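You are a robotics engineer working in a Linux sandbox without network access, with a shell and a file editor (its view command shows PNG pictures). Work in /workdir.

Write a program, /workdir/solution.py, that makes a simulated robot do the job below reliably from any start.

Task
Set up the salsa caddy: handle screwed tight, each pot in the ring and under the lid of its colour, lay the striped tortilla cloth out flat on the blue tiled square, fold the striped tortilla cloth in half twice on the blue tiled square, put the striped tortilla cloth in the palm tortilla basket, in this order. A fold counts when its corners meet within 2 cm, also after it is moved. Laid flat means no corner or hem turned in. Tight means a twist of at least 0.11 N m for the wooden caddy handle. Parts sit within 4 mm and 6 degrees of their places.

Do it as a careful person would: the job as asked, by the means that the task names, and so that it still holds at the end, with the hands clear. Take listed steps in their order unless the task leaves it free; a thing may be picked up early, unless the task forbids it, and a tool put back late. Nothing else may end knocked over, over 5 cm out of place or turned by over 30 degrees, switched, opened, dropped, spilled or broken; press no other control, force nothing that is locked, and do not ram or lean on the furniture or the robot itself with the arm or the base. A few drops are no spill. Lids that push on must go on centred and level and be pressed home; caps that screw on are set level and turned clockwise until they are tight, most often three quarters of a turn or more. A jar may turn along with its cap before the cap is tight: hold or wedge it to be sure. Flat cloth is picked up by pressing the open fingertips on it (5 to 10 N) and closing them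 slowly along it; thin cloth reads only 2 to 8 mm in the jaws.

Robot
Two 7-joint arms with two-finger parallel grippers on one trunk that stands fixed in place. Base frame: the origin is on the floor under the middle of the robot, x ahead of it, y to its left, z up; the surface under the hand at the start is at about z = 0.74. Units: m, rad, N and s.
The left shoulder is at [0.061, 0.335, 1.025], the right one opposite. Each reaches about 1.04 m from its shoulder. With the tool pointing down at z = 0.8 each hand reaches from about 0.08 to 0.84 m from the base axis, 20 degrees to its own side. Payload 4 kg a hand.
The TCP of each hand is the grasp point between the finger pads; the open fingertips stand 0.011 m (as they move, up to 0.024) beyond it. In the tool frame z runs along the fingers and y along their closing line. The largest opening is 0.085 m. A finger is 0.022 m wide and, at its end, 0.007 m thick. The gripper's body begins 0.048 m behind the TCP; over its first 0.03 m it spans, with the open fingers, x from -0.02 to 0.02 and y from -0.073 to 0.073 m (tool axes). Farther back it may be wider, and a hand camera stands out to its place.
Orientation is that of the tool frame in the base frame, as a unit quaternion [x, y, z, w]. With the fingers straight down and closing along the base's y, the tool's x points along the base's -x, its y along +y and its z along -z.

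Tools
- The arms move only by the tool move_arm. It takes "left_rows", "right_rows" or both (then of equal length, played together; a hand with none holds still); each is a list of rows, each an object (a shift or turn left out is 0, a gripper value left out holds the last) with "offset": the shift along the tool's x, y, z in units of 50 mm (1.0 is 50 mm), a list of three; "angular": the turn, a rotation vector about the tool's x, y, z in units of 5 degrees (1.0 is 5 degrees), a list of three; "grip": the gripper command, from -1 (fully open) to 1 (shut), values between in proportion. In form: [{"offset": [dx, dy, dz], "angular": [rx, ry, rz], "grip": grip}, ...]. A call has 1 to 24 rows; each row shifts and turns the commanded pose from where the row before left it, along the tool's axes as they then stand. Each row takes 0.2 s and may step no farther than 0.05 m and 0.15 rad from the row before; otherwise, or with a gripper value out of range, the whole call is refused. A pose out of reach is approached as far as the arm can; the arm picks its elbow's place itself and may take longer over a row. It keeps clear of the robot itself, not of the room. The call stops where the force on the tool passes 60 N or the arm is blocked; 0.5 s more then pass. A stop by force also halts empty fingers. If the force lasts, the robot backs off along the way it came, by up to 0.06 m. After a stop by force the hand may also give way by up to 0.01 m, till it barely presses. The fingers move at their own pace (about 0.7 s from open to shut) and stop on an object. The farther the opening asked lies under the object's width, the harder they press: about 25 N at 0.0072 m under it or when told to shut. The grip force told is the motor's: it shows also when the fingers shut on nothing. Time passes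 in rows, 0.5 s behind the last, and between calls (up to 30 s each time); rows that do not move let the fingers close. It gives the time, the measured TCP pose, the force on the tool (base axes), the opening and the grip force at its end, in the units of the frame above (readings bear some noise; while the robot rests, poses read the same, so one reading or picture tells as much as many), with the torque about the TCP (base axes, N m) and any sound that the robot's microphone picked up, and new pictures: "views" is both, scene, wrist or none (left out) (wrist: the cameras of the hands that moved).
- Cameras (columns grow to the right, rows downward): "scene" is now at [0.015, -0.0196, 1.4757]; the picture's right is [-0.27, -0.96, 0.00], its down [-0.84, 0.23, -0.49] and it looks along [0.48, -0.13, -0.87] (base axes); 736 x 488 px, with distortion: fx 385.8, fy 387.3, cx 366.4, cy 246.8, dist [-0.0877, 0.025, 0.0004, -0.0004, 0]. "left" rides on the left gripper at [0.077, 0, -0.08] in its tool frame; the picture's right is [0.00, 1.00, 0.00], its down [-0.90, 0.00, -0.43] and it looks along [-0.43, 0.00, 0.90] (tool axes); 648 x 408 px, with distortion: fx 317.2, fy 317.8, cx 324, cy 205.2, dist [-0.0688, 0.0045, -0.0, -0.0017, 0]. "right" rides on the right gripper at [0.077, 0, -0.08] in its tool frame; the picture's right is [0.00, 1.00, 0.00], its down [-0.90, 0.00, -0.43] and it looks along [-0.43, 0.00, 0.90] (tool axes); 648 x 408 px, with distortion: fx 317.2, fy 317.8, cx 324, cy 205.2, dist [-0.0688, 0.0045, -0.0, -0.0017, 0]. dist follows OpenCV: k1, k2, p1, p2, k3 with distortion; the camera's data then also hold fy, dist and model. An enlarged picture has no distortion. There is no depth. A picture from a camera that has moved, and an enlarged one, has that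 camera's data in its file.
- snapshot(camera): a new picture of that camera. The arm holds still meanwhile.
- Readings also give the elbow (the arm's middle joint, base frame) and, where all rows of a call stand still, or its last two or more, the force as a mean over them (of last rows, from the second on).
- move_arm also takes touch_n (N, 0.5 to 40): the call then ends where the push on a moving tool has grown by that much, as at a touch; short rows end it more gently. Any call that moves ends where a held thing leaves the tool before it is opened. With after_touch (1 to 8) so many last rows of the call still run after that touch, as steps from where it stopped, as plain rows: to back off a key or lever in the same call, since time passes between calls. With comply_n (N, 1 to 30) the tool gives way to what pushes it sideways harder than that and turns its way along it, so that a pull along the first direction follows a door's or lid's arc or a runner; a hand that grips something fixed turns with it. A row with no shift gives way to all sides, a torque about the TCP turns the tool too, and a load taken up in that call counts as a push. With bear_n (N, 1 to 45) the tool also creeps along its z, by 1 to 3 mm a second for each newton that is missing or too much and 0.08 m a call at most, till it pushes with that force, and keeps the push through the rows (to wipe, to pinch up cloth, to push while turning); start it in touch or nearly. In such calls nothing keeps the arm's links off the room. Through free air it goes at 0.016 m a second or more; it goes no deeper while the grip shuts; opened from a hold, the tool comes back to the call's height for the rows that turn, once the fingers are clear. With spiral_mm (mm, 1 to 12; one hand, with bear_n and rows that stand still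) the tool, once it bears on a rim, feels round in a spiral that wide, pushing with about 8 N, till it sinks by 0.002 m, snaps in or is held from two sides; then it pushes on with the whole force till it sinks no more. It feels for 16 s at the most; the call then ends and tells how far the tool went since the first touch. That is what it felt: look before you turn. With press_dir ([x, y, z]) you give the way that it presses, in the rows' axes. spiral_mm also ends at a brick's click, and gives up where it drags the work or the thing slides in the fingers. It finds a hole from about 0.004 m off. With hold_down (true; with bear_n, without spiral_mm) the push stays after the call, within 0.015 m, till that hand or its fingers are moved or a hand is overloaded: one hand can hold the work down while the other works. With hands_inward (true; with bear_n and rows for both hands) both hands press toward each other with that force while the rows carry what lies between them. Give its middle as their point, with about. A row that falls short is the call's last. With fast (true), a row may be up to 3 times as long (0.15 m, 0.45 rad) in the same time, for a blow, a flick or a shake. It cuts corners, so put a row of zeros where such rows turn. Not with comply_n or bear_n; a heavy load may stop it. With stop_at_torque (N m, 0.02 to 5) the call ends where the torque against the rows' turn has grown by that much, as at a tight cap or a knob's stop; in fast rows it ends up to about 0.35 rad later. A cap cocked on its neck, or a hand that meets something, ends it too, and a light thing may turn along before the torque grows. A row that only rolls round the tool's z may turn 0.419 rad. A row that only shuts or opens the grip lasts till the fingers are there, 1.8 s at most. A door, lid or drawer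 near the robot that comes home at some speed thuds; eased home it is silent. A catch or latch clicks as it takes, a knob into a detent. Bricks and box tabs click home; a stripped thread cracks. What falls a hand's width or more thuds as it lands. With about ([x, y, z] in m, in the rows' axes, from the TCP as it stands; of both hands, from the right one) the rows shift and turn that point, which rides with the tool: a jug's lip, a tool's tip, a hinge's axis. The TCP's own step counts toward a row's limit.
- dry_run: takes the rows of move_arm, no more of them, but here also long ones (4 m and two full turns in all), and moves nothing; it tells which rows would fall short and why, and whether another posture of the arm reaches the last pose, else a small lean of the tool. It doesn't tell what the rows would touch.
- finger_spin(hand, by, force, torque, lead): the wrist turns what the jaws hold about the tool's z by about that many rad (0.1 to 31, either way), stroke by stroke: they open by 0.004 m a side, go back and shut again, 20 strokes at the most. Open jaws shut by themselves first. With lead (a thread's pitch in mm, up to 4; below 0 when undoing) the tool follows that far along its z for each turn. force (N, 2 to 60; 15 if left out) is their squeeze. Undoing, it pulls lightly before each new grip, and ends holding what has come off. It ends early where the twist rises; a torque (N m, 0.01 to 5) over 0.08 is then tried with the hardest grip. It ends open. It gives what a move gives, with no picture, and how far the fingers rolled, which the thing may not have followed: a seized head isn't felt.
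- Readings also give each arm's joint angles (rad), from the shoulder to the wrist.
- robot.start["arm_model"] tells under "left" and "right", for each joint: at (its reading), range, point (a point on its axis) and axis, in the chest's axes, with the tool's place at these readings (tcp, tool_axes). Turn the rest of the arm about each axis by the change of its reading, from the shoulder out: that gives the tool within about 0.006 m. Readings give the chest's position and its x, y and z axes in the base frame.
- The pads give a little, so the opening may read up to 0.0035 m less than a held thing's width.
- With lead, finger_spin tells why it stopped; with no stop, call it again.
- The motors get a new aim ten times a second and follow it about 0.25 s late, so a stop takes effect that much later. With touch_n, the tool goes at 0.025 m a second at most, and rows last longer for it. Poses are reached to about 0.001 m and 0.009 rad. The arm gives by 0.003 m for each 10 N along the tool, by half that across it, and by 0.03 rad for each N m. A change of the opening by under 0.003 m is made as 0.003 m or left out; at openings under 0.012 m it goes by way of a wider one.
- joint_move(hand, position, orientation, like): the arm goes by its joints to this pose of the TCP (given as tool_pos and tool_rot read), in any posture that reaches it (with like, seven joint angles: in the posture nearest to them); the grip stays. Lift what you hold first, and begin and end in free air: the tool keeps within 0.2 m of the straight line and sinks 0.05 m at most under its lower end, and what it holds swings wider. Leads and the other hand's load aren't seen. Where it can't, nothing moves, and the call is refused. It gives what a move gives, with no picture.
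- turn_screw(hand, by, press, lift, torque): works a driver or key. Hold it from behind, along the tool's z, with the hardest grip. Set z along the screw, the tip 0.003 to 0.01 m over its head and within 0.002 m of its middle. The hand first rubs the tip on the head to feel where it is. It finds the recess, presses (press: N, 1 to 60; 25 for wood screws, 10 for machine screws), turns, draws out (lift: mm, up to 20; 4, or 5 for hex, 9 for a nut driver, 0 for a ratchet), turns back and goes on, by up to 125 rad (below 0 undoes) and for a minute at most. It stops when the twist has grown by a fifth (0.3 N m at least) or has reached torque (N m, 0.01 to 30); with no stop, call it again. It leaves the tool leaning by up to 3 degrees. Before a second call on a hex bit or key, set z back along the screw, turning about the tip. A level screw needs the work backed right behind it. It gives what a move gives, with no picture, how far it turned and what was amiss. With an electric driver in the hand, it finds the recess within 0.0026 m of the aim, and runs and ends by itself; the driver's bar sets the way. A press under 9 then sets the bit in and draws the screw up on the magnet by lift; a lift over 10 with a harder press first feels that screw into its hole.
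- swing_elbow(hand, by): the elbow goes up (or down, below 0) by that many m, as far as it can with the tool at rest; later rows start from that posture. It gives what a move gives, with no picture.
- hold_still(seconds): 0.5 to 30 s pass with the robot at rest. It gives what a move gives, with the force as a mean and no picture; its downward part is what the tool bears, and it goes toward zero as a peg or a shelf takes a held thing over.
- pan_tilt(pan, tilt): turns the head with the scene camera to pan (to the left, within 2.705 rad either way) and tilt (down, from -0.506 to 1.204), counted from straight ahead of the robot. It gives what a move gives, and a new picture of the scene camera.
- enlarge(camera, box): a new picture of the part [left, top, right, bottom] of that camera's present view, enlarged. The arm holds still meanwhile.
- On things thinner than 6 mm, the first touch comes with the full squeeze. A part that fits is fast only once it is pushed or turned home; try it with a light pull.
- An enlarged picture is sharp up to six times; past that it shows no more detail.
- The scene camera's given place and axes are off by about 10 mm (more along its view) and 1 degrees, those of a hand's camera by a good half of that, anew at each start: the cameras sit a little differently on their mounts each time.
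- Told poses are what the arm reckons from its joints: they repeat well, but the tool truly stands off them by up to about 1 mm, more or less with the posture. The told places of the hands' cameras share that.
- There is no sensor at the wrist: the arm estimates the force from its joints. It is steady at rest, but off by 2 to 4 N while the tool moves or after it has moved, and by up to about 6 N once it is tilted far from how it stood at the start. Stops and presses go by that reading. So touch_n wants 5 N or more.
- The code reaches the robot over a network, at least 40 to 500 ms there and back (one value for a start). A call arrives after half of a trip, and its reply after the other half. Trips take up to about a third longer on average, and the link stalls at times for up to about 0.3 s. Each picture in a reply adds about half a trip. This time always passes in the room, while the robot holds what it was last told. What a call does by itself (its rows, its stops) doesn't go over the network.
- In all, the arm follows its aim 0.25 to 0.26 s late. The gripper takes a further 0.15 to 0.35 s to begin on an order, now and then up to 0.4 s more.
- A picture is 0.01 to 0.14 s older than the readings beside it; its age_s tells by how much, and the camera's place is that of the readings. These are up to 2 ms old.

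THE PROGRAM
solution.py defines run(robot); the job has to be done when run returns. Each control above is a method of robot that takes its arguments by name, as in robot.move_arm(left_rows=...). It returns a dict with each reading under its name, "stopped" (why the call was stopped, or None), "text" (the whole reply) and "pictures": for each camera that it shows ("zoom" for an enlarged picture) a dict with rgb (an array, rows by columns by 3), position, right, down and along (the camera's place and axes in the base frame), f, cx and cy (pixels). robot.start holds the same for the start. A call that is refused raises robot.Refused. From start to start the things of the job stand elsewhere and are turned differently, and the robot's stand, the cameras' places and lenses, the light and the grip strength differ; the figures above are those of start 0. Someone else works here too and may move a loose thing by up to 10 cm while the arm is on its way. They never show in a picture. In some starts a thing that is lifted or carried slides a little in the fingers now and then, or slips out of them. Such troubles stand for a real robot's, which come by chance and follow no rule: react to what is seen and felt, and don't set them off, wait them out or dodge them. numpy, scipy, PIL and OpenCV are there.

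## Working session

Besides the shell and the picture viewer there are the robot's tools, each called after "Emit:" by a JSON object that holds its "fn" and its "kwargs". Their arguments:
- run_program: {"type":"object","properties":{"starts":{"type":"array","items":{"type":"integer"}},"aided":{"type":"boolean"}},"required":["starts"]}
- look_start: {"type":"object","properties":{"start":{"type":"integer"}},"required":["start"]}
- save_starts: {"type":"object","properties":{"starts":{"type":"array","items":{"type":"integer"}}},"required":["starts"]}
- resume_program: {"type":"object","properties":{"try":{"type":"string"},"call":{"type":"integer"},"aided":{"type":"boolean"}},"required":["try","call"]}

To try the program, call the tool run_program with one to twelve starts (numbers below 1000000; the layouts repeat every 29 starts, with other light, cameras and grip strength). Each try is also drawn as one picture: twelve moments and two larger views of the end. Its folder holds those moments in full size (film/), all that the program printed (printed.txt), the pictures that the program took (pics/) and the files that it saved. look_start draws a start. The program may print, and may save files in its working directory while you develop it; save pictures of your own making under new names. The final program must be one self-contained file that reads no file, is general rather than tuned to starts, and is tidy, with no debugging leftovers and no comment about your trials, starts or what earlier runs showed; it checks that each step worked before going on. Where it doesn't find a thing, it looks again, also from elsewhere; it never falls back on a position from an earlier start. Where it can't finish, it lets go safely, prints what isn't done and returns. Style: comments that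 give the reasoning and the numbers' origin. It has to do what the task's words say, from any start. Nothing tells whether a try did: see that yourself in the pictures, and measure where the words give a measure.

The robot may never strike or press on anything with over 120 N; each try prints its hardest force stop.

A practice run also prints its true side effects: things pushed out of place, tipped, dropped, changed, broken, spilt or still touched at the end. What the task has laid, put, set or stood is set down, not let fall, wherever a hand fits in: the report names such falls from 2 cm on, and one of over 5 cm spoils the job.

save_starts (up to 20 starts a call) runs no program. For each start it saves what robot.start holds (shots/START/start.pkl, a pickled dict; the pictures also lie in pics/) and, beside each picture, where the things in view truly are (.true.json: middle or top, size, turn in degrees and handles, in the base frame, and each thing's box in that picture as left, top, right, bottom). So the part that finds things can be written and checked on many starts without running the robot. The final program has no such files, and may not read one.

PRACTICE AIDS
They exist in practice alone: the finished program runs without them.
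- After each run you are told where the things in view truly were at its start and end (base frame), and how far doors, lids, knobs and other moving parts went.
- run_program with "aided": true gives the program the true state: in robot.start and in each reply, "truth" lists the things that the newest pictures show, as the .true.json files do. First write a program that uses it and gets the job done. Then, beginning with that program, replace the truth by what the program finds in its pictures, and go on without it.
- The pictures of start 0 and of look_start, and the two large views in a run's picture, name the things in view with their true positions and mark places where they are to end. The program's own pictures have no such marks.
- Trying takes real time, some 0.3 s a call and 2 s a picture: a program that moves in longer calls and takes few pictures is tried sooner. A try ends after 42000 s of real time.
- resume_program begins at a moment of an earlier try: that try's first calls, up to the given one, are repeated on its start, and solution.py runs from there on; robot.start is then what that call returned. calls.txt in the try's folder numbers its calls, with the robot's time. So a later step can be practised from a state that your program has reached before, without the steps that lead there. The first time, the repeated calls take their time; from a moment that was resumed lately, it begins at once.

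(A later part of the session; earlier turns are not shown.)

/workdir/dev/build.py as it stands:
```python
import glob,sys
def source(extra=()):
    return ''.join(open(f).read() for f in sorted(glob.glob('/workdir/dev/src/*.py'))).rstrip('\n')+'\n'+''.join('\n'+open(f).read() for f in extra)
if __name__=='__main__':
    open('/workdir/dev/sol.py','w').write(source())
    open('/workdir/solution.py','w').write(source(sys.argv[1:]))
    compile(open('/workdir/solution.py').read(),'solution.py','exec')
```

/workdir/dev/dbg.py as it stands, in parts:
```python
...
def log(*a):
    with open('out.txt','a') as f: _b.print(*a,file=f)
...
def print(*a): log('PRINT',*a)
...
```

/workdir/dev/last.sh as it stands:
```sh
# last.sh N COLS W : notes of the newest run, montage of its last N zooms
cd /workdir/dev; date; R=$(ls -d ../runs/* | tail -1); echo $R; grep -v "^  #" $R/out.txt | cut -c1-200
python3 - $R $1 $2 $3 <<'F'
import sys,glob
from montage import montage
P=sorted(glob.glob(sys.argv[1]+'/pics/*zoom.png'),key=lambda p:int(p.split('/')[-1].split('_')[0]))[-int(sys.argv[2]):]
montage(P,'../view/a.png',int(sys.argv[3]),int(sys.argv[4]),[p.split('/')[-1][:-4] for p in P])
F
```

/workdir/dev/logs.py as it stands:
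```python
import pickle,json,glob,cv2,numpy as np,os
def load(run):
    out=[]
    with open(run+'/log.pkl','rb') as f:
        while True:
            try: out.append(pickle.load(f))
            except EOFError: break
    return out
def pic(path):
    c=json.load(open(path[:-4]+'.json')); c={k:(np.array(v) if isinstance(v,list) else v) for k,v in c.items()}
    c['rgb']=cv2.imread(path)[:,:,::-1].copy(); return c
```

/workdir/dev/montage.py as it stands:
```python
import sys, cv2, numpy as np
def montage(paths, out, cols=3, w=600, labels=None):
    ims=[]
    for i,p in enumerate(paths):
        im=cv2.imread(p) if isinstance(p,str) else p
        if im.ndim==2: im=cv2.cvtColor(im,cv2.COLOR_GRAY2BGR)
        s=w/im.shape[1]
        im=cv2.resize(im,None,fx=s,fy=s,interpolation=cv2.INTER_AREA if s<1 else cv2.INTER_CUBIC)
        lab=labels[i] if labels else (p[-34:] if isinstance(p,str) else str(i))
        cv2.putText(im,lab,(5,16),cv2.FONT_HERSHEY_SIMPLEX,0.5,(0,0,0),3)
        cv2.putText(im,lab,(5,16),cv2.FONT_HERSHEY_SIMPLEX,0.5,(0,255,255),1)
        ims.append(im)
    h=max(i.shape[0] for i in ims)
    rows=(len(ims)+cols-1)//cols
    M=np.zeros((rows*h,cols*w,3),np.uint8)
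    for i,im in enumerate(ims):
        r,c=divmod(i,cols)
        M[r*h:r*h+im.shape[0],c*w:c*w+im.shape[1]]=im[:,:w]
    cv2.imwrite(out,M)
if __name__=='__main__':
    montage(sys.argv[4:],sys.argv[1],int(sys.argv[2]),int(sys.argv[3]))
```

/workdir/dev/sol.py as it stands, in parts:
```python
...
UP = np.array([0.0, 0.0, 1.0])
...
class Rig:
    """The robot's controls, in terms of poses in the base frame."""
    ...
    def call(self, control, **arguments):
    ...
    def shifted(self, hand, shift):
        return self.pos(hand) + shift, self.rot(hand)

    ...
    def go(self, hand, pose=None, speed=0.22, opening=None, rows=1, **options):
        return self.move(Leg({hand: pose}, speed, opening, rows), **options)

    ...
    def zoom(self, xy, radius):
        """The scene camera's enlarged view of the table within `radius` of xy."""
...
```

Emit:
{"fn": "resume_program", "kwargs": {"try": "028_start85", "call": 153, "aided": true}}

```text
start 85: the program ran to its end; ended at 480 s after 20 calls; force stops 0; side effects: caddy white is still touched; picture: runs/029_start85/film.png
truly, at the start (base frame, m): stone caddy base middle [0.68, -0.072, 0.756], turned 96.0 degrees; red salsa pot middle [0.515, -0.111, 0.769], turned -90.0 degrees; red pot lid middle [0.42, -0.361, 0.763], turned -171.0 degrees; green salsa pot middle [0.515, -0.189, 0.769], turned -90.0 degrees; green pot lid middle [0.435, -0.267, 0.763], turned -90.0 degrees; white cream pot middle [0.566, -0.276, 0.766], turned 142.0 degrees; white pot lid middle [0.424, -0.057, 0.759], turned -80.0 degrees; wooden caddy handle middle [0.505, -0.345, 0.81], turned -90.0 degrees; striped tortilla cloth middle [0.807, 0.51, 0.759], its own corners [[0.893, 0.436, 0.745],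 [0.862, 0.518, 0.741], [0.799, 0.525, 0.777], [0.853, 0.456, 0.788]], 20% lying open; blue tiled square top [0.565, 0.13, 0.74], turned 90.0 degrees; tortilla basket top [0.497, 0.453, 0.745], turned -94.0 degrees; purple prep board middle [0.475, -0.225, 0.744], turned -90.0 degrees; palm tortilla basket middle [0.497, 0.453, 0.76], turned -94.0 degrees; caddy leaflet middle [0.929, -0.037, 0.873], turned -94.0 degrees
truly, at the end (base frame, m): stone caddy base middle [0.681, -0.117, 0.756], turned 96.0 degrees; red salsa pot middle [0.618, -0.123, 0.779], turned -40.0 degrees; red pot lid middle [0.42, -0.361, 0.763], turned -171.0 degrees; green salsa pot middle [0.718, -0.169, 0.779], turned -93.0 degrees; green pot lid middle [0.435, -0.267, 0.763], turned -90.0 degrees; white cream pot middle [0.56, -0.276, 0.807], turned 143.0 degrees; white pot lid middle [0.424, -0.057, 0.759], turned -80.0 degrees; wooden caddy handle middle [0.681, -0.117, 0.82], turned -60.0 degrees; striped tortilla cloth middle [0.807, 0.51, 0.759], its own corners [[0.893, 0.436, 0.745], [0.862, 0.518, 0.741], [0.799, 0.525, 0.777], [0.853, 0.456, 0.788]], 20% lying open; blue tiled square top [0.565, 0.13, 0.74], turned 90.0 degrees; tortilla basket top [0.497, 0.453, 0.745], turned -94.0 degrees; purple prep board middle [0.475, -0.225, 0.744], turned -90.0 degrees; palm tortilla basket middle [0.497, 0.453, 0.76], turned -94.0 degrees; caddy leaflet middle [0.929, -0.037, 0.873], turned -94.0 degrees
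```

```bash
cd /workdir/dev && R=$(ls -d ../runs/* | tail -1); cut -c1-110 $R/out.txt | grep -v enlarge; bash last.sh 10 5 380 >/dev/null
```

```text
  #1 move_arm t=447.3 real=512  r[7] p=[0.5709, -0.2773, 0.7853] F=[0.0, -2.2, 2.4] Mz=-0.25 o=0.0569 g=19.9 q
NOTE 1 16
  #3 move_arm t=450.7 real=542  r[8] p=[0.5699, -0.2771, 0.7871] F=[-1.5, -1.1, -0.2] Mz=-0.16 o=0.0569 g=19.5
NOTE 2 14
  #5 move_arm t=453.8 real=555  r[7] p=[0.5678, -0.2772, 0.7892] F=[1.0, -0.2, 0.0] Mz=-0.2 o=0.0569 g=20.2 q7
NOTE 3 12
  #7 move_arm t=457.1 real=568  r[8] p=[0.5665, -0.2765, 0.7902] F=[0.2, -0.6, -1.2] Mz=-0.21 o=0.0569 g=19.7 
NOTE 4 10
  #9 move_arm t=460.3 real=582  r[7] p=[0.5652, -0.2777, 0.791] F=[1.1, 0.6, -1.0] Mz=-0.18 o=0.0569 g=19.4 q7
NOTE 5 8
  #11 move_arm t=463.8 real=598  r[9] p=[0.5641, -0.2776, 0.7927] F=[-0.9, -0.5, -1.1] Mz=-0.01 o=0.0569 g=19.
NOTE 6 6
  #13 move_arm t=467.0 real=617  r[7] p=[0.5621, -0.2767, 0.7939] F=[1.3, -1.1, -1.8] Mz=-0.06 o=0.0569 g=19.6
NOTE 7 4
  #15 move_arm t=470.1 real=637  r[7] p=[0.5602, -0.2774, 0.7939] F=[1.3, -1.3, -2.7] Mz=-0.24 o=0.0569 g=19.9
NOTE 8 2
  #17 move_arm t=473.4 real=644  r[8] p=[0.5596, -0.278, 0.7961] F=[1.0, 0.0, -2.4] Mz=-0.27 o=0.0569 g=19.6 q
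NOTE 9 1
  #19 move_arm t=479.0 real=655  r[16] p=[0.5595, -0.2771, 0.8263] F=[-0.4, 0.6, -0.8] Mz=-0.2 o=0.0569 g=19.1
```

View /workdir/view/a.png

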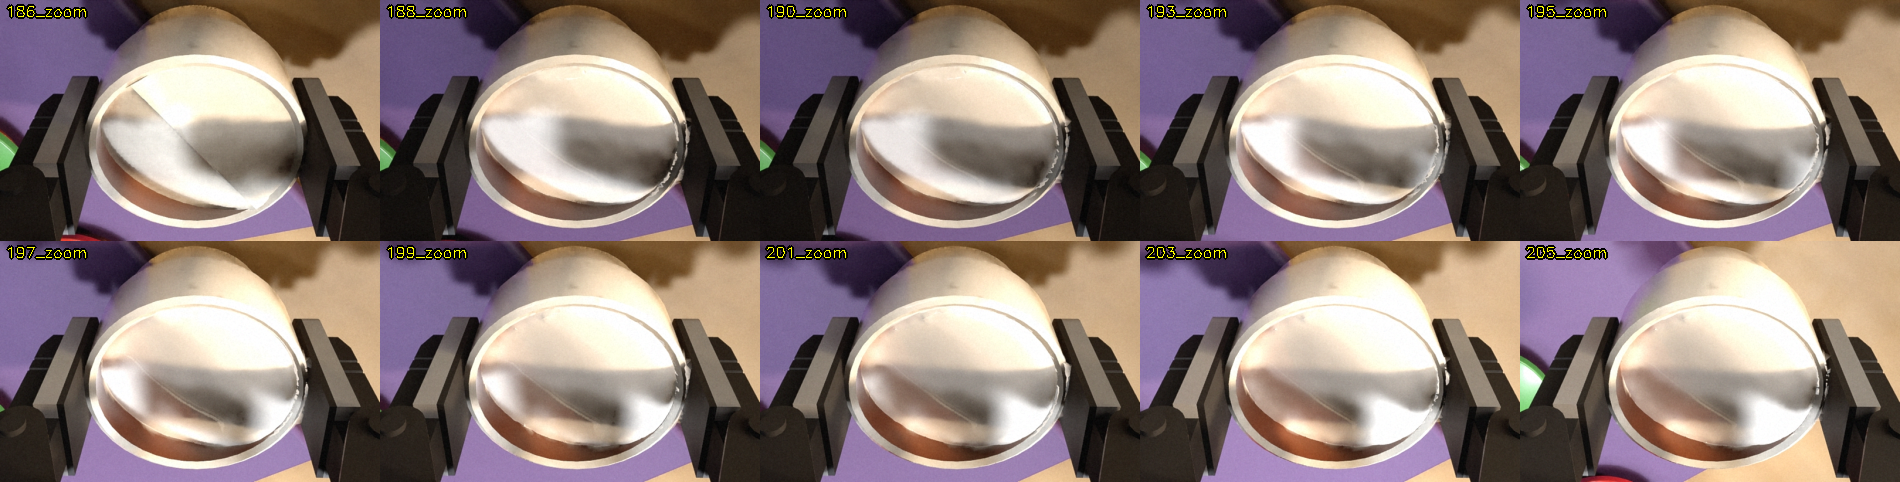

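```bash
cd /workdir/dev && grep -B7 -A3 "NOTE seat red lid" ../runs/028_start85/out.txt | grep -v stands| cut -c1-170
cat > y4.py <<'E'
MODE='drop'
def run(robot):
    rig=Rig(robot); h='right'
    z=lambda:rig.call('enlarge',camera=h,box=[204,140,444,360])
    z()
    if MODE=='drop': rig.go(h,rig.shifted(h,-.012*UP),.02)
    if MODE=='slow': rig.go(h,rig.shifted(h,-.011*UP),.02); rig.go(h,rig.shifted(h,-.007*UP),.0007)
    if MODE=='fast': rig.go(h,rig.shifted(h,-.02*UP),.11)
    z(); rig.go(h,opening=.036); z()
    rig.go(h,rig.shifted(h,.04*UP),.05,opening=.08); z(); rig.call('hold_still',seconds=8); z()
E
python3 build.py dbg.py y4.py
```

```text
NOTE held red lid s0.00 t0/0 e[ 1.8  0.3 -0.8] red lid s0.68 t1/0 e[ 1.2  0.5 -0.4]
NOTE slide [ 0.149  -1.7311 -0.8791] [-0.      0.3045 -0.    ]
  #185 move_arm t=528.3 real=656  r[1] p=[0.6169, -0.1236, 0.8504] F=[-0.6, 0.5, 0.0] Mz=-0.35 o=0.018 g=18.6 q7=2.527 e=[0.3739, -0.2709, 1.2991]  
  #186 move_arm t=531.1 real=665 {'touch_n': 6} r[8] p=[0.6168, -0.1237, 0.8328] F=[0.6, 0.5, 0.8] Mz=-0.07 o=0.018 g=19.0 q7=2.522 e=[0.3809, -0.269, 1.2899] stopped in 
NOTE seat red lid (0, 0) -0.0007
  #187 move_arm t=532.7 real=674  r[1] p=[0.6168, -0.1237, 0.8328] F=[0.7, 0.5, 0.5] Mz=-0.08 o=0.0364 g=0.0 q7=2.522 e=[0.3809, -0.269, 1.2899]  
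  #188 move_arm t=534.9 real=690  r[6] p=[0.6164, -0.1235, 0.9406] F=[-0.7, 1.0, -0.9] Mz=-0.28 o=0.0364 g=0.0 q7=2.548 e=[0.3518, -0.2769, 1.3228]  
  #189 move_arm t=540.7 real=725  r[24] p=[0.4307, 0.0295, 0.9731] F=[1.0, 0.0, -0.2] Mz=-0.27 o=0.0851 g=0.1 q7=-0.784 e=[0.136, -0.157, 1.4012]  
```

Emit:
{"fn": "resume_program", "kwargs": {"try": "028_start85", "call": 185}}

```text
start 85: the program ran to its end; ended at 547 s after 9 calls; force stops 0; side effects: spilled 4 ml or g; something was spilt; picture: runs/030_start85/film.png
truly, at the start (base frame, m): stone caddy base middle [0.68, -0.072, 0.756], turned 96.0 degrees; red salsa pot middle [0.515, -0.111, 0.769], turned -90.0 degrees; red pot lid middle [0.42, -0.361, 0.763], turned -171.0 degrees; green salsa pot middle [0.515, -0.189, 0.769], turned -90.0 degrees; green pot lid middle [0.435, -0.267, 0.763], turned -90.0 degrees; white cream pot middle [0.566, -0.276, 0.766], turned 142.0 degrees; white pot lid middle [0.424, -0.057, 0.759], turned -80.0 degrees; wooden caddy handle middle [0.505, -0.345, 0.81], turned -90.0 degrees; striped tortilla cloth middle [0.807, 0.51, 0.759], its own corners [[0.893, 0.436, 0.745], [0.862, 0.518, 0.741], [0.799, 0.525, 0.777], [0.853, 0.456, 0.788]], 20% lying open; blue tiled square top [0.565, 0.13, 0.74], turned 90.0 degrees; tortilla basket top [0.497, 0.453, 0.745], turned -94.0 degrees; purple prep board middle [0.475, -0.225, 0.744], turned -90.0 degrees; palm tortilla basket middle [0.497, 0.453, 0.76], turned -94.0 degrees; caddy leaflet middle [0.929, -0.037, 0.873], turned -94.0 degrees
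truly, at the end (base frame, m): stone caddy base middle [0.681, -0.117, 0.756], turned 96.0 degrees; red salsa pot middle [0.618, -0.123, 0.779], turned -40.0 degrees; red pot lid middle [0.618, -0.123, 0.809], turned -119.0 degrees; green salsa pot middle [0.718, -0.169, 0.779], turned -93.0 degrees; green pot lid middle [0.435, -0.267, 0.763], turned -90.0 degrees; white cream pot middle [0.707, -0.058, 0.779], turned 158.0 degrees; white pot lid middle [0.424, -0.057, 0.759], turned -80.0 degrees; wooden caddy handle middle [0.681, -0.117, 0.82], turned -60.0 degrees; striped tortilla cloth middle [0.807, 0.51, 0.759], its own corners [[0.893, 0.436, 0.745], [0.862, 0.518, 0.741], [0.799, 0.525, 0.777], [0.853, 0.456, 0.788]], 20% lying open; blue tiled square top [0.565, 0.13, 0.74], turned 90.0 degrees; tortilla basket top [0.497, 0.453, 0.745], turned -94.0 degrees; purple prep board middle [0.475, -0.225, 0.744], turned -90.0 degrees; palm tortilla basket middle [0.497, 0.453, 0.76], turned -94.0 degrees; caddy leaflet middle [0.929, -0.037, 0.873], turned -94.0 degrees
```

```bash
cd /workdir/dev && sed -i "s/^MODE=.*/MODE='slow'/" y4.py && python3 build.py dbg.py y4.py
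```

```text
(no output)
```

Emit:
{"fn": "resume_program", "kwargs": {"try": "028_start85", "call": 185}}

```text
start 85: the program ran to its end; ended at 560 s after 12 calls; force stops 0; side effects: spilled 4 ml or g; something was spilt; picture: runs/031_start85/film.png
truly, at the start (base frame, m): stone caddy base middle [0.68, -0.072, 0.756], turned 96.0 degrees; red salsa pot middle [0.515, -0.111, 0.769], turned -90.0 degrees; red pot lid middle [0.42, -0.361, 0.763], turned -171.0 degrees; green salsa pot middle [0.515, -0.189, 0.769], turned -90.0 degrees; green pot lid middle [0.435, -0.267, 0.763], turned -90.0 degrees; white cream pot middle [0.566, -0.276, 0.766], turned 142.0 degrees; white pot lid middle [0.424, -0.057, 0.759], turned -80.0 degrees; wooden caddy handle middle [0.505, -0.345, 0.81], turned -90.0 degrees; striped tortilla cloth middle [0.807, 0.51, 0.759], its own corners [[0.893, 0.436, 0.745], [0.862, 0.518, 0.741], [0.799, 0.525, 0.777], [0.853, 0.456, 0.788]], 20% lying open; blue tiled square top [0.565, 0.13, 0.74], turned 90.0 degrees; tortilla basket top [0.497, 0.453, 0.745], turned -94.0 degrees; purple prep board middle [0.475, -0.225, 0.744], turned -90.0 degrees; palm tortilla basket middle [0.497, 0.453, 0.76], turned -94.0 degrees; caddy leaflet middle [0.929, -0.037, 0.873], turned -94.0 degrees
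truly, at the end (base frame, m): stone caddy base middle [0.681, -0.117, 0.756], turned 96.0 degrees; red salsa pot middle [0.618, -0.123, 0.779], turned -40.0 degrees; red pot lid middle [0.616, -0.124, 0.809], turned -118.0 degrees; green salsa pot middle [0.718, -0.169, 0.779], turned -93.0 degrees; green pot lid middle [0.435, -0.267, 0.763], turned -90.0 degrees; white cream pot middle [0.707, -0.058, 0.779], turned 158.0 degrees; white pot lid middle [0.424, -0.057, 0.759], turned -80.0 degrees; wooden caddy handle middle [0.681, -0.117, 0.82], turned -60.0 degrees; striped tortilla cloth middle [0.807, 0.51, 0.759], its own corners [[0.893, 0.436, 0.745], [0.862, 0.518, 0.741], [0.799, 0.525, 0.777], [0.853, 0.456, 0.788]], 20% lying open; blue tiled square top [0.565, 0.13, 0.74], turned 90.0 degrees; tortilla basket top [0.497, 0.453, 0.745], turned -94.0 degrees; purple prep board middle [0.475, -0.225, 0.744], turned -90.0 degrees; palm tortilla basket middle [0.497, 0.453, 0.76], turned -94.0 degrees; caddy leaflet middle [0.929, -0.037, 0.873], turned -94.0 degrees
```

```bash
cd /workdir/dev && sed -i "s/^MODE=.*/MODE='fast'/" y4.py && python3 build.py dbg.py y4.py
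```

```text
(no output)
```

Emit:
{"fn": "resume_program", "kwargs": {"try": "028_start85", "call": 185}}

```text
start 85: the program ran to its end; ended at 546 s after 9 calls; force stops 0; side effects: none; picture: runs/032_start85/film.png
truly, at the start (base frame, m): stone caddy base middle [0.68, -0.072, 0.756], turned 96.0 degrees; red salsa pot middle [0.515, -0.111, 0.769], turned -90.0 degrees; red pot lid middle [0.42, -0.361, 0.763], turned -171.0 degrees; green salsa pot middle [0.515, -0.189, 0.769], turned -90.0 degrees; green pot lid middle [0.435, -0.267, 0.763], turned -90.0 degrees; white cream pot middle [0.566, -0.276, 0.766], turned 142.0 degrees; white pot lid middle [0.424, -0.057, 0.759], turned -80.0 degrees; wooden caddy handle middle [0.505, -0.345, 0.81], turned -90.0 degrees; striped tortilla cloth middle [0.807, 0.51, 0.759], its own corners [[0.893, 0.436, 0.745], [0.862, 0.518, 0.741], [0.799, 0.525, 0.777], [0.853, 0.456, 0.788]], 20% lying open; blue tiled square top [0.565, 0.13, 0.74], turned 90.0 degrees; tortilla basket top [0.497, 0.453, 0.745], turned -94.0 degrees; purple prep board middle [0.475, -0.225, 0.744], turned -90.0 degrees; palm tortilla basket middle [0.497, 0.453, 0.76], turned -94.0 degrees; caddy leaflet middle [0.929, -0.037, 0.873], turned -94.0 degrees
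truly, at the end (base frame, m): stone caddy base middle [0.681, -0.117, 0.756], turned 96.0 degrees; red salsa pot middle [0.617, -0.123, 0.779], turned -40.0 degrees; red pot lid middle [0.616, -0.123, 0.809], turned -118.0 degrees; green salsa pot middle [0.718, -0.169, 0.779], turned -93.0 degrees; green pot lid middle [0.435, -0.267, 0.763], turned -90.0 degrees; white cream pot middle [0.707, -0.058, 0.779], turned 158.0 degrees; white pot lid middle [0.424, -0.057, 0.759], turned -80.0 degrees; wooden caddy handle middle [0.681, -0.117, 0.82], turned -60.0 degrees; striped tortilla cloth middle [0.807, 0.51, 0.759], its own corners [[0.893, 0.436, 0.745], [0.862, 0.518, 0.741], [0.799, 0.525, 0.777], [0.853, 0.456, 0.788]], 20% lying open; blue tiled square top [0.565, 0.13, 0.74], turned 90.0 degrees; tortilla basket top [0.497, 0.453, 0.745], turned -94.0 degrees; purple prep board middle [0.475, -0.225, 0.744], turned -90.0 degrees; palm tortilla basket middle [0.497, 0.453, 0.76], turned -94.0 degrees; caddy leaflet middle [0.929, -0.037, 0.873], turned -94.0 degrees
```

```bash
cd /workdir/dev && python3 - <<'E'
import glob
from montage import montage
P=[p for r in sorted(glob.glob('/workdir/runs/*'))[-3:] for p in sorted(glob.glob(r+'/pics/*zoom.png'))[-5:]]
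montage(P,'../view/a.png',5,300,[p[14:17] for p in P])
E
```

```text
(no output)
```

View /workdir/view/a.png

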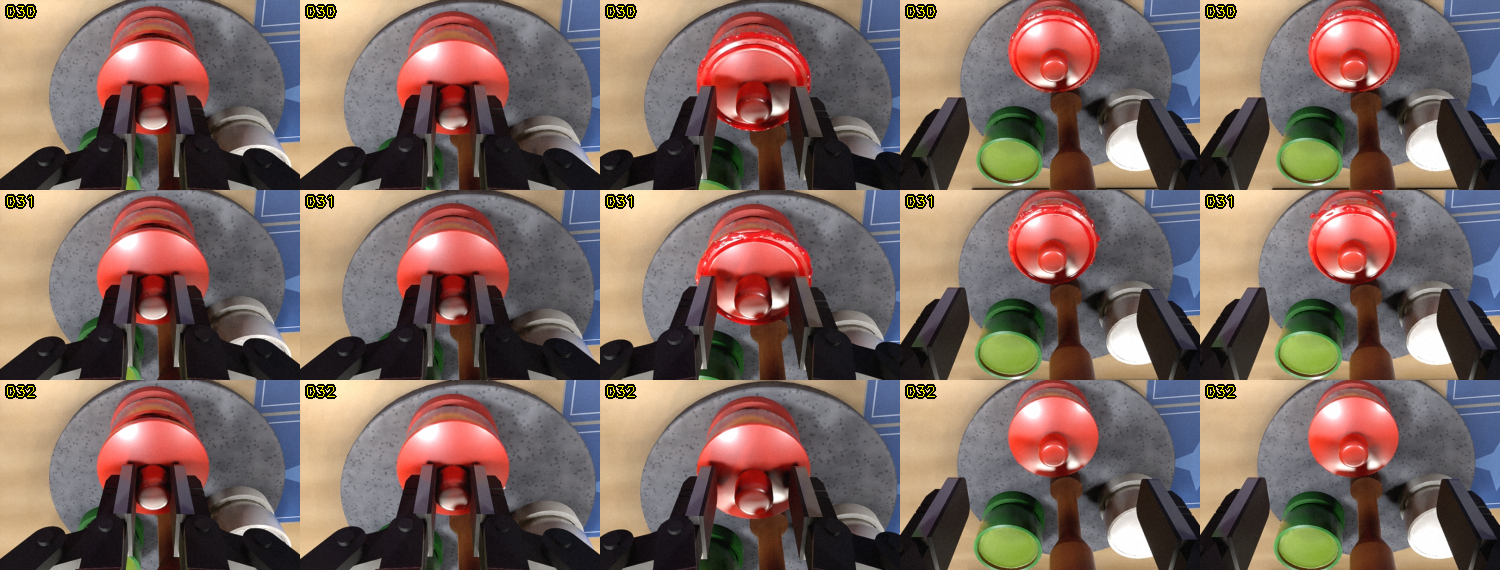

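```bash
cd /workdir/dev && for r in 030 031 032; do grep -v enlarge ../runs/${r}_start85/out.txt | cut -c1-130; echo; done
cat > y4.py <<'E'
MODE='press'
def run(robot):
    rig=Rig(robot); h='right'
    z=lambda:rig.call('enlarge',camera=h,box=[204,140,444,360])
    if MODE=='press': rig.go(h,rig.shifted(h,-.0175*UP),.015); z(); rig.go(h,rig.shifted(h,-.0035*UP),.015)
    if MODE=='fast0': rig.go(h,rig.shifted(h,-.0175*UP),.11); z(); rig.call('hold_still',seconds=3)
    z(); rig.go(h,opening=.036); z()
    rig.go(h,rig.shifted(h,.04*UP),.05,opening=.08); z(); rig.call('hold_still',seconds=8); z()
E
python3 build.py dbg.py y4.py
```

```text
  #2 move_arm t=530.9 real=262  r[4] p=[0.6169, -0.1237, 0.8383] F=[0.1, 0.2, 1.0] Mz=-0.13 o=0.018 g=19.3 q7=2.522 e=[0.3781, -0.
  #4 move_arm t=533.3 real=275  r[1] p=[0.6172, -0.1236, 0.8389] F=[0.9, -0.2, 0.7] Mz=-0.12 o=0.0364 g=0.0 q7=2.524 e=[0.3779, -0
  #6 move_arm t=536.2 real=312  r[5] p=[0.6167, -0.124, 0.8791] F=[-0.1, -0.5, -1.9] Mz=-0.1 o=0.0799 g=0.1 q7=2.532 e=[0.3669, -0
  #8 hold_still t=546.1 real=336 {'seconds': 8}  

  #2 move_arm t=530.9 real=6  r[3] p=[0.6168, -0.1238, 0.8395] F=[-0.3, -0.6, -0.2] Mz=-0.32 o=0.018 g=19.3 q7=2.522 e=[0.3771, -0
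  #3 move_arm t=536.7 real=14  r[24] p=[0.6167, -0.1236, 0.8373] F=[1.2, 0.4, -0.9] Mz=-0.31 o=0.018 g=19.5 q7=2.522 e=[0.378, -0.
  #4 move_arm t=542.5 real=22  r[24] p=[0.6167, -0.1239, 0.8352] F=[2.5, -0.3, -1.0] Mz=-0.25 o=0.018 g=18.7 q7=2.52 e=[0.3789, -0
  #5 move_arm t=544.1 real=24  r[3] p=[0.6166, -0.1238, 0.8352] F=[2.5, -0.4, -1.0] Mz=-0.25 o=0.018 g=18.6 q7=2.52 e=[0.3789, -0.
  #7 move_arm t=546.4 real=38  r[1] p=[0.6169, -0.124, 0.834] F=[2.4, 0.1, -0.8] Mz=-0.09 o=0.0364 g=0.1 q7=2.522 e=[0.38, -0.2701
  #9 move_arm t=549.2 real=87  r[5] p=[0.6172, -0.1239, 0.8747] F=[0.6, 0.3, 0.3] Mz=-0.18 o=0.0799 g=0.1 q7=2.531 e=[0.3681, -0.2
  #11 hold_still t=559.0 real=269 {'seconds': 8}  

  #2 move_arm t=530.3 real=18  r[1] p=[0.6175, -0.1234, 0.8326] F=[0.0, -0.4, 3.8] Mz=-0.21 o=0.018 g=19.3 q7=2.52 e=[0.38, -0.269
  #4 move_arm t=532.6 real=50  r[1] p=[0.6162, -0.1236, 0.8305] F=[1.7, -0.1, 0.7] Mz=-0.15 o=0.0364 g=0.0 q7=2.519 e=[0.3799, -0.
  #6 move_arm t=535.4 real=54  r[5] p=[0.6162, -0.1242, 0.8705] F=[0.0, 0.1, -2.5] Mz=-0.26 o=0.0799 g=0.1 q7=2.529 e=[0.3689, -0.
  #8 hold_still t=545.1 real=66 {'seconds': 8}  
```

Emit:
{"fn": "resume_program", "kwargs": {"try": "028_start85", "call": 185}}

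```text
start 85: the program ran to its end; ended at 549 s after 10 calls; force stops 0; side effects: something was spilt; picture: runs/033_start85/film.png
truly, at the start (base frame, m): stone caddy base middle [0.68, -0.072, 0.756], turned 96.0 degrees; red salsa pot middle [0.515, -0.111, 0.769], turned -90.0 degrees; red pot lid middle [0.42, -0.361, 0.763], turned -171.0 degrees; green salsa pot middle [0.515, -0.189, 0.769], turned -90.0 degrees; green pot lid middle [0.435, -0.267, 0.763], turned -90.0 degrees; white cream pot middle [0.566, -0.276, 0.766], turned 142.0 degrees; white pot lid middle [0.424, -0.057, 0.759], turned -80.0 degrees; wooden caddy handle middle [0.505, -0.345, 0.81], turned -90.0 degrees; striped tortilla cloth middle [0.807, 0.51, 0.759], its own corners [[0.893, 0.436, 0.745], [0.862, 0.518, 0.741], [0.799, 0.525, 0.777], [0.853, 0.456, 0.788]], 20% lying open; blue tiled square top [0.565, 0.13, 0.74], turned 90.0 degrees; tortilla basket top [0.497, 0.453, 0.745], turned -94.0 degrees; purple prep board middle [0.475, -0.225, 0.744], turned -90.0 degrees; palm tortilla basket middle [0.497, 0.453, 0.76], turned -94.0 degrees; caddy leaflet middle [0.929, -0.037, 0.873], turned -94.0 degrees
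truly, at the end (base frame, m): stone caddy base middle [0.681, -0.117, 0.756], turned 96.0 degrees; red salsa pot middle [0.618, -0.123, 0.779], turned -40.0 degrees; red pot lid middle [0.617, -0.123, 0.809], turned -118.0 degrees; green salsa pot middle [0.718, -0.169, 0.779], turned -93.0 degrees; green pot lid middle [0.435, -0.267, 0.763], turned -90.0 degrees; white cream pot middle [0.707, -0.058, 0.779], turned 158.0 degrees; white pot lid middle [0.424, -0.057, 0.759], turned -80.0 degrees; wooden caddy handle middle [0.681, -0.117, 0.82], turned -60.0 degrees; striped tortilla cloth middle [0.807, 0.51, 0.759], its own corners [[0.893, 0.436, 0.745], [0.862, 0.518, 0.741], [0.799, 0.525, 0.777], [0.853, 0.456, 0.788]], 20% lying open; blue tiled square top [0.565, 0.13, 0.74], turned 90.0 degrees; tortilla basket top [0.497, 0.453, 0.745], turned -94.0 degrees; purple prep board middle [0.475, -0.225, 0.744], turned -90.0 degrees; palm tortilla basket middle [0.497, 0.453, 0.76], turned -94.0 degrees; caddy leaflet middle [0.929, -0.037, 0.873], turned -94.0 degrees
```

```bash
cd /workdir/dev && sed -i "s/^MODE=.*/MODE='fast0'/" y4.py && python3 build.py dbg.py y4.py
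```

```text
(no output)
```

Emit:
{"fn": "resume_program", "kwargs": {"try": "028_start85", "call": 185}}

```text
start 85: the program ran to its end; ended at 550 s after 10 calls; force stops 0; side effects: spilled 3 ml or g; something was spilt; picture: runs/034_start85/film.png
truly, at the start (base frame, m): stone caddy base middle [0.68, -0.072, 0.756], turned 96.0 degrees; red salsa pot middle [0.515, -0.111, 0.769], turned -90.0 degrees; red pot lid middle [0.42, -0.361, 0.763], turned -171.0 degrees; green salsa pot middle [0.515, -0.189, 0.769], turned -90.0 degrees; green pot lid middle [0.435, -0.267, 0.763], turned -90.0 degrees; white cream pot middle [0.566, -0.276, 0.766], turned 142.0 degrees; white pot lid middle [0.424, -0.057, 0.759], turned -80.0 degrees; wooden caddy handle middle [0.505, -0.345, 0.81], turned -90.0 degrees; striped tortilla cloth middle [0.807, 0.51, 0.759], its own corners [[0.893, 0.436, 0.745], [0.862, 0.518, 0.741], [0.799, 0.525, 0.777], [0.853, 0.456, 0.788]], 20% lying open; blue tiled square top [0.565, 0.13, 0.74], turned 90.0 degrees; tortilla basket top [0.497, 0.453, 0.745], turned -94.0 degrees; purple prep board middle [0.475, -0.225, 0.744], turned -90.0 degrees; palm tortilla basket middle [0.497, 0.453, 0.76], turned -94.0 degrees; caddy leaflet middle [0.929, -0.037, 0.873], turned -94.0 degrees
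truly, at the end (base frame, m): stone caddy base middle [0.681, -0.117, 0.756], turned 96.0 degrees; red salsa pot middle [0.617, -0.124, 0.779], turned -40.0 degrees; red pot lid middle [0.616, -0.124, 0.809], turned -119.0 degrees; green salsa pot middle [0.718, -0.169, 0.779], turned -93.0 degrees; green pot lid middle [0.435, -0.267, 0.763], turned -90.0 degrees; white cream pot middle [0.707, -0.058, 0.779], turned 158.0 degrees; white pot lid middle [0.424, -0.057, 0.759], turned -80.0 degrees; wooden caddy handle middle [0.681, -0.117, 0.82], turned -60.0 degrees; striped tortilla cloth middle [0.807, 0.51, 0.759], its own corners [[0.893, 0.436, 0.745], [0.862, 0.518, 0.741], [0.799, 0.525, 0.777], [0.853, 0.456, 0.788]], 20% lying open; blue tiled square top [0.565, 0.13, 0.74], turned 90.0 degrees; tortilla basket top [0.497, 0.453, 0.745], turned -94.0 degrees; purple prep board middle [0.475, -0.225, 0.744], turned -90.0 degrees; palm tortilla basket middle [0.497, 0.453, 0.76], turned -94.0 degrees; caddy leaflet middle [0.929, -0.037, 0.873], turned -94.0 degrees
```

```bash
cd /workdir/dev && for r in 033 034; do grep -v enlarge ../runs/${r}_start85/out.txt | cut -c1-130; echo; done; python3 - <<'E'
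import glob
from montage import montage
P=[p for r in sorted(glob.glob('/workdir/runs/*'))[-2:] for p in sorted(glob.glob(r+'/pics/*zoom.png'))[-5:]]
montage(P,'../view/a.png',5,300,[p[14:17] for p in P])
E
```

```text
  #1 move_arm t=530.5 real=9  r[6] p=[0.6171, -0.1236, 0.8335] F=[1.0, 0.6, 0.5] Mz=-0.16 o=0.018 g=18.6 q7=2.52 e=[0.3792, -0.27,
  #3 move_arm t=532.7 real=23  r[2] p=[0.6175, -0.1235, 0.8332] F=[0.4, -0.1, 5.6] Mz=-0.11 o=0.018 g=19.1 q7=2.52 e=[0.3801, -0.2
  #5 move_arm t=535.4 real=34  r[1] p=[0.6175, -0.1235, 0.8332] F=[1.7, 0.6, 1.2] Mz=-0.08 o=0.0364 g=0.1 q7=2.52 e=[0.3801, -0.27
  #7 move_arm t=538.2 real=43  r[5] p=[0.6175, -0.1238, 0.8701] F=[1.3, -0.7, -1.9] Mz=-0.33 o=0.0805 g=0.0 q7=2.529 e=[0.3691, -0
  #9 hold_still t=547.9 real=74 {'seconds': 8}  

  #1 move_arm t=529.5 real=8  r[1] p=[0.6171, -0.1239, 0.834] F=[1.3, 2.5, -0.1] Mz=-0.2 o=0.018 g=19.5 q7=2.522 e=[0.3801, -0.268
  #3 hold_still t=534.3 real=27 {'seconds': 3}  
  #5 move_arm t=536.6 real=32  r[1] p=[0.617, -0.1239, 0.8337] F=[1.8, 1.9, 0.2] Mz=-0.18 o=0.0364 g=0.1 q7=2.522 e=[0.3801, -0.26
  #7 move_arm t=539.4 real=36  r[5] p=[0.6171, -0.124, 0.8729] F=[0.4, 0.1, -1.2] Mz=-0.07 o=0.0799 g=0.0 q7=2.531 e=[0.368, -0.27
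  #9 hold_still t=549.1 real=47 {'seconds': 8}  
```

View /workdir/view/a.png

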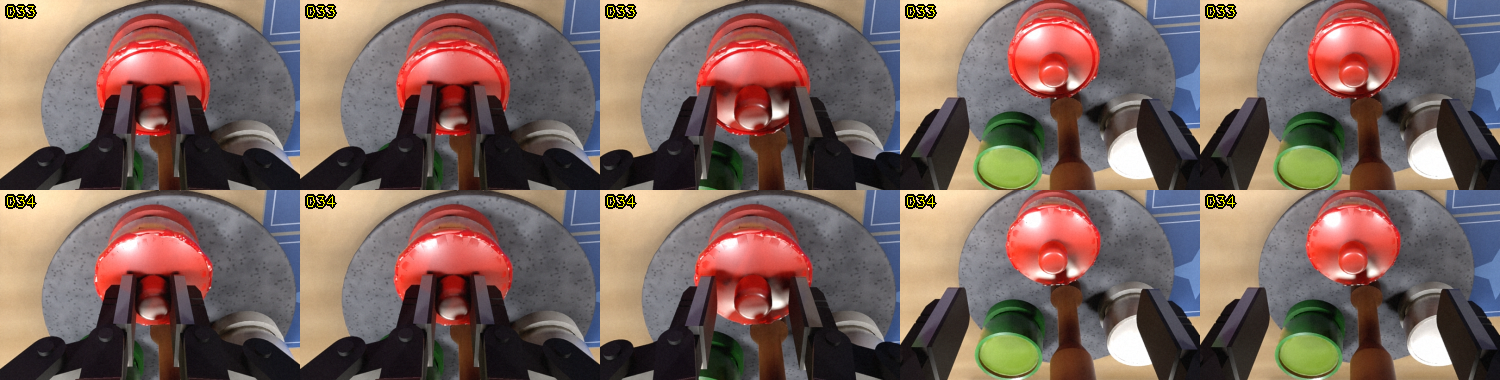

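```bash
cd /workdir/dev && grep -v "^  #" ../runs/028_start86/out.txt | grep -v "twist\|slide\|NOTE held" | cut -c1-235 | sed 's/NOTE //' | awk 'NR<8 || NR>32' | head -60; python3 - <<'E'
import pickle
f=open('/workdir/runs/028_start65/log.pkl','rb'); last=None
while True:
    try: n,name,r=pickle.load(f)
    except EOFError: break
    for t in r.get('truth') or []:
        if 'board' in t['name'] and (t['centre'],t['yaw'])!=last: last=(t['centre'],t['yaw']); print(n,last)
E
grep -B1 "NOTE act" ../runs/028_start65/out.txt | cut -c1-20 | head -0; grep -B3 "NOTE act S" ../runs/028_start65/out.txt | grep "#\|act" | cut -c1-20 | tr '\n' ' '
```

```text
layout stud [-0.9 -0.5] 0.86 | 0.74 | 0.94 H 0.64 loose rl1.00 rp0.89 gl0.86 gp0.97 wl0.82 wp0.83
stands brown handle s0.64 t0/0 e[-0.2  0.3  0.2] 0.85 0.0006
stands red ring s0.86 t0 [ 0.698  -0.2707  0.758 ] 1.0 0.001
stands green ring s0.74 t0 [ 0.6019 -0.2154  0.758 ] 0.7222 0.002
stands white ring s0.94 t0 [ 0.6024 -0.3255  0.758 ] 0.9799 0.001
peck (0, 0) 0.0054
PRINT mount_handle: the handle was not seen standing
stands red lid s1.00 t1/0 e[-0.1 -0.6  0.9] 1.0 0.0008
stands red pot s0.97 t1/0 e[-0.8 -1.3  0. ] 0.3714 0.0009
stands green pot s0.85 t2/0 e[-0.5 -1.2 -0.6] 0.0756 0.0011
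stands white pot s0.91 t1/0 e[-0.7 -0.4  0.5] 0.1055 0.0004
seat red lid (0, 0) 0.0007
layout stud [-0.2  0.6] red lid s0.80 t7/0 e[-0.3  2.1  1.8] | green pot s0.85 t1/0 e[ 0.2 -1.  -0.4] | white pot s0.91 t1/0 e[-0.1 -0.4  0.9] H 0.58 loose gl0.86 wl0.82 rl0.80
PRINT place: the red lid is not seen in its place
layout stud [-0.6  0.6] red lid s0.80 t8/0 e[-0.9  2.1  1.3] | green pot s0.85 t2/0 e[-0.3 -1.  -0.9] | white pot s0.91 t1/0 e[-0.5 -0.3  0.3] H 0.49 loose gl0.87 wl0.84 rl0.80
closer red lid s0.80 t8/0 e[-0.9  2.1  1.3] red lid s0.76 t9/0 e[-3.1  1.5  1.5]
stands red lid s0.80 t9/0 e[-3.1  1.5  1.5] 0.6869 0.001
stands green pot s0.85 t2/0 e[-0.3 -1.  -0.9] 0.0 0.0
stands white pot s0.91 t1/0 e[-0.5 -0.3  0.3] 0.0 0.0
PRINT place: the base is no longer where it was seen
layout stud [-0.1  0.2] red lid s0.65 t2/0 e[-0.  -0.9  0.8] | green pot s0.82 t1/0 e[-0.1 -1.3 -0.7] | white pot s0.90 t1/0 e[-0.6 -0.5  0.6] H 0.52 loose gl0.85 wl0.98
stands green lid s0.85 t2/0 e[-1.6 -0.8  0. ] 0.8666 0.0013
stands red lid s0.65 t2/0 e[-0.  -0.9  0.8] 0.0818 0.0003
stands green pot s0.82 t1/0 e[-0.1 -1.3 -0.7] 0.4644 0.0009
stands white pot s0.90 t1/0 e[-0.6 -0.5  0.6] 0.05 0.0013
seat green lid (0, 0) -0.0004
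layout stud [-1.5 -1. ] red lid s0.68 t3/0 e[ 0.5 -0.6  0.8] | green lid s0.38 t15/0 e[-7.1 -4.5 -3.6] | white pot s0.91 t1/0 e[-0.4 -0.5  0.5] H 0.53 loose wl0.81
stands white lid s0.81 t3/0 e[-0.3 -2.2  1.7] 1.0 0.0005
stands red lid s0.68 t3/0 e[ 0.5 -0.6  0.8] 0.0337 0.0007
stands green lid s0.38 t15/0 e[-7.1 -4.5 -3.6] 0.0136 0.0001
stands white pot s0.91 t1/0 e[-0.4 -0.5  0.5] 0.5337 0.0007
seat white lid (0, 0) 0.0019
PRINT place: the base's three rings were not seen
PRINT place: the base's three rings were not seen
PRINT place: the base's three rings were not seen
PRINT place: the base's three rings were not seen
PRINT Not done: white lid, cloth
DONE
act END 150
0 ([0.423, -0.286, 0.744], -88.0)
364 ([0.395, -0.296, 0.744], -79.0)
365 ([0.394, -0.296, 0.744], -79.0)
  #338 enlarge scene NOTE act S0:30   #350 enlarge scene NOTE act S2:40   #361 enlarge scene NOTE act S1:33   #370 enlarge scene NOTE act S3:12x   #388 enlarge scene NOTE act S2:48   #400 enlarge scene NOTE act S0:12   #412 enlarge scene NOTE act S3:9 
```

```bash
cd /workdir/dev && python3 build.py; cat common.py | head -30; cat t_room.py | head -20; python3 - <<'E'
import json,glob,numpy as np
for s in range(29):
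    T={}
    for f in glob.glob(f'/workdir/shots/{s}/pics/*.true.json'):
        j=json.load(open(f)); 
        for t in (j if isinstance(j,list) else j.get('things',j.get('truth'))): T[t['name']]=t
    b=T.get('purple prep board'); q=np.array(T['blue tiled square']['top'][:2])
    if not b: print(s,None); continue
    a=np.radians(b['yaw']); u=np.array([np.cos(a),np.sin(a)]); v=np.array([-u[1],u[0]])
    C=[np.array(b['centre'][:2])+i*.15*u+j*.08*v-q for i in(-1,1) for j in(-1,1)]
    print(s,[(c*1e3).round().astype(int).tolist() for c in sorted(C,key=lambda c:-c[1])[:2]],end='; ')
E
```

```text
import sys,time; sys.path.insert(0,'/workdir/dev')
import build; exec(build.source())
from logs import *
from montage import montage
np.set_printoptions(precision=3,suppress=True,linewidth=200)
def camname(p):
    c=p.split('_')[-1][:-4]; return 'scene' if c=='zoom' else c
def survey(run):
    c,y,m,T=pickle.load(open(run+'/cal.pkl','rb'))
    P=sorted(glob.glob(run+'/pics/*.png'))[3:]
    return Frame(c,y),[View(pic(p),camname(p),m[camname(p)]) for p in P],T
def bgr(a): return np.ascontiguousarray(np.clip(a*180,0,255).astype(np.uint8)[::-1,::-1,::-1])
SURVEYS=sorted(glob.glob('/workdir/runs/006_*'))
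def crop(v,p,r,curves=(),size=240,layer=None):
    c=v.project(np.array([p]))[0]; w=r*v.focal[0]/np.linalg.norm(p-v.pos); s=size/2/w
    M=np.array([[s,0,size/2-s*c[0]],[0,s,size/2-s*c[1]]])
    src=v.picture['rgb'][:,:,::-1] if layer is None else np.dstack([np.clip(layer*300,0,255).astype(np.uint8)]*3)
    im=cv2.warpAffine(np.ascontiguousarray(src),M,(size,size),flags=cv2.INTER_CUBIC)
    for P,col in curves:
        for q in v.project(P)@M[:,:2].T+M[:,2]: cv2.circle(im,tuple(int(round(a)) for a in q),1,col,-1)
    return im
def views_of(run,mounts=None):
    if mounts is None: mounts=pickle.load(open(run+'/cal.pkl','rb'))[2]
    P=sorted(glob.glob(run+'/pics/*.png'),key=lambda p:int(p.split('/')[-1].split('_')[0]))[3:]
    V=[]
    for p in P:
        v=View(pic(p),camname(p),mounts[camname(p)]); v.name=p.split('/')[-1][:-4]; V.append(v)
    return V
NOTES=[]
def note(*a): NOTES.append(a)
from common import *
class S:
    def __init__(s,spot,rot=0):
        f=Frame(spot.centre,spot.yaw+rot); s.corners=s.ends=f.world(np.array([(1,1),(-1,1),(-1,-1),(1,-1)])*.145)
        s.edge=np.concatenate([np.linspace(s.corners[i],s.corners[(i+1)%4],290) for i in range(4)])
def job(s):
    T=truth0(s); sq=Frame(T['blue tiled square']['top']); c=np.array(T['stone caddy base']['centre'][:2])
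    c[1]-=np.clip(sq.local(c)[1]+.098+.175+.03,0,.044)
    j=ClothJob(None,sq,c); B=T.get('palm tortilla basket',{'centre':sq.world((-.08,.31)),'yaw':0}); j.basket=basket_at(Frame(B['centre'],wrap(np.radians(B['yaw']),np.pi/2))); return j
if __name__=='__main__':
  for s in range(29):
    j=job(s); print(s,j.square.centre,*['%d'%(j.plan_stretch(S(j.spot,r),k)[0].margin*1e3)+(' |' if r>0 else '') for k in range(4) for r in (-.05,.05)],end='\n' if s%2 else '      ')
0 [[-170, -205], [-10, -205]]; 1 [[-167, -206], [-7, -206]]; 2 [[-170, -205], [-10, -205]]; 3 [[-170, -205], [-10, -205]]; 4 [[-170, -205], [-10, -205]]; 5 [[-24, -184], [-183, -195]]; 6 [[-19, -195], [-179, -197]]; 7 [[-17, -163], [-177, -169]]; 8 [[-170, -205], [-10, -205]]; 9 [[-170, -205], [-10, -205]]; 10 [[-13, -220], [-172, -231]]; 11 [[-170, -205], [-10, -205]]; 12 [[-170, -205], [-10, -205]]; 13 [[-19, -208], [-179, -210]]; 14 [[-16, -199], [-176, -205]]; 15 [[-13, -188], [-173, -194]]; 16 [[-180, -212], [-20, -214]]; 17 [[-166, -200], [-6, -202]]; 18 [[-170, -205], [-10, -205]]; 19 [[-170, -205], [-10, -205]]; 20 [[-146, -205], [14, -213]]; 21 [[-170, -205], [-10, -205]]; 22 [[-170, -205], [-10, -205]]; 23 [[-16, -173], [-176, -181]]; 24 [[-183, -202], [-23, -202]]; 25 [[-170, -205], [-10, -205]]; 26 [[-170, -205], [-10, -205]]; 27 [[-170, -205], [-10, -205]]; 28 [[-170, -205], [-10, -205]]; 
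```

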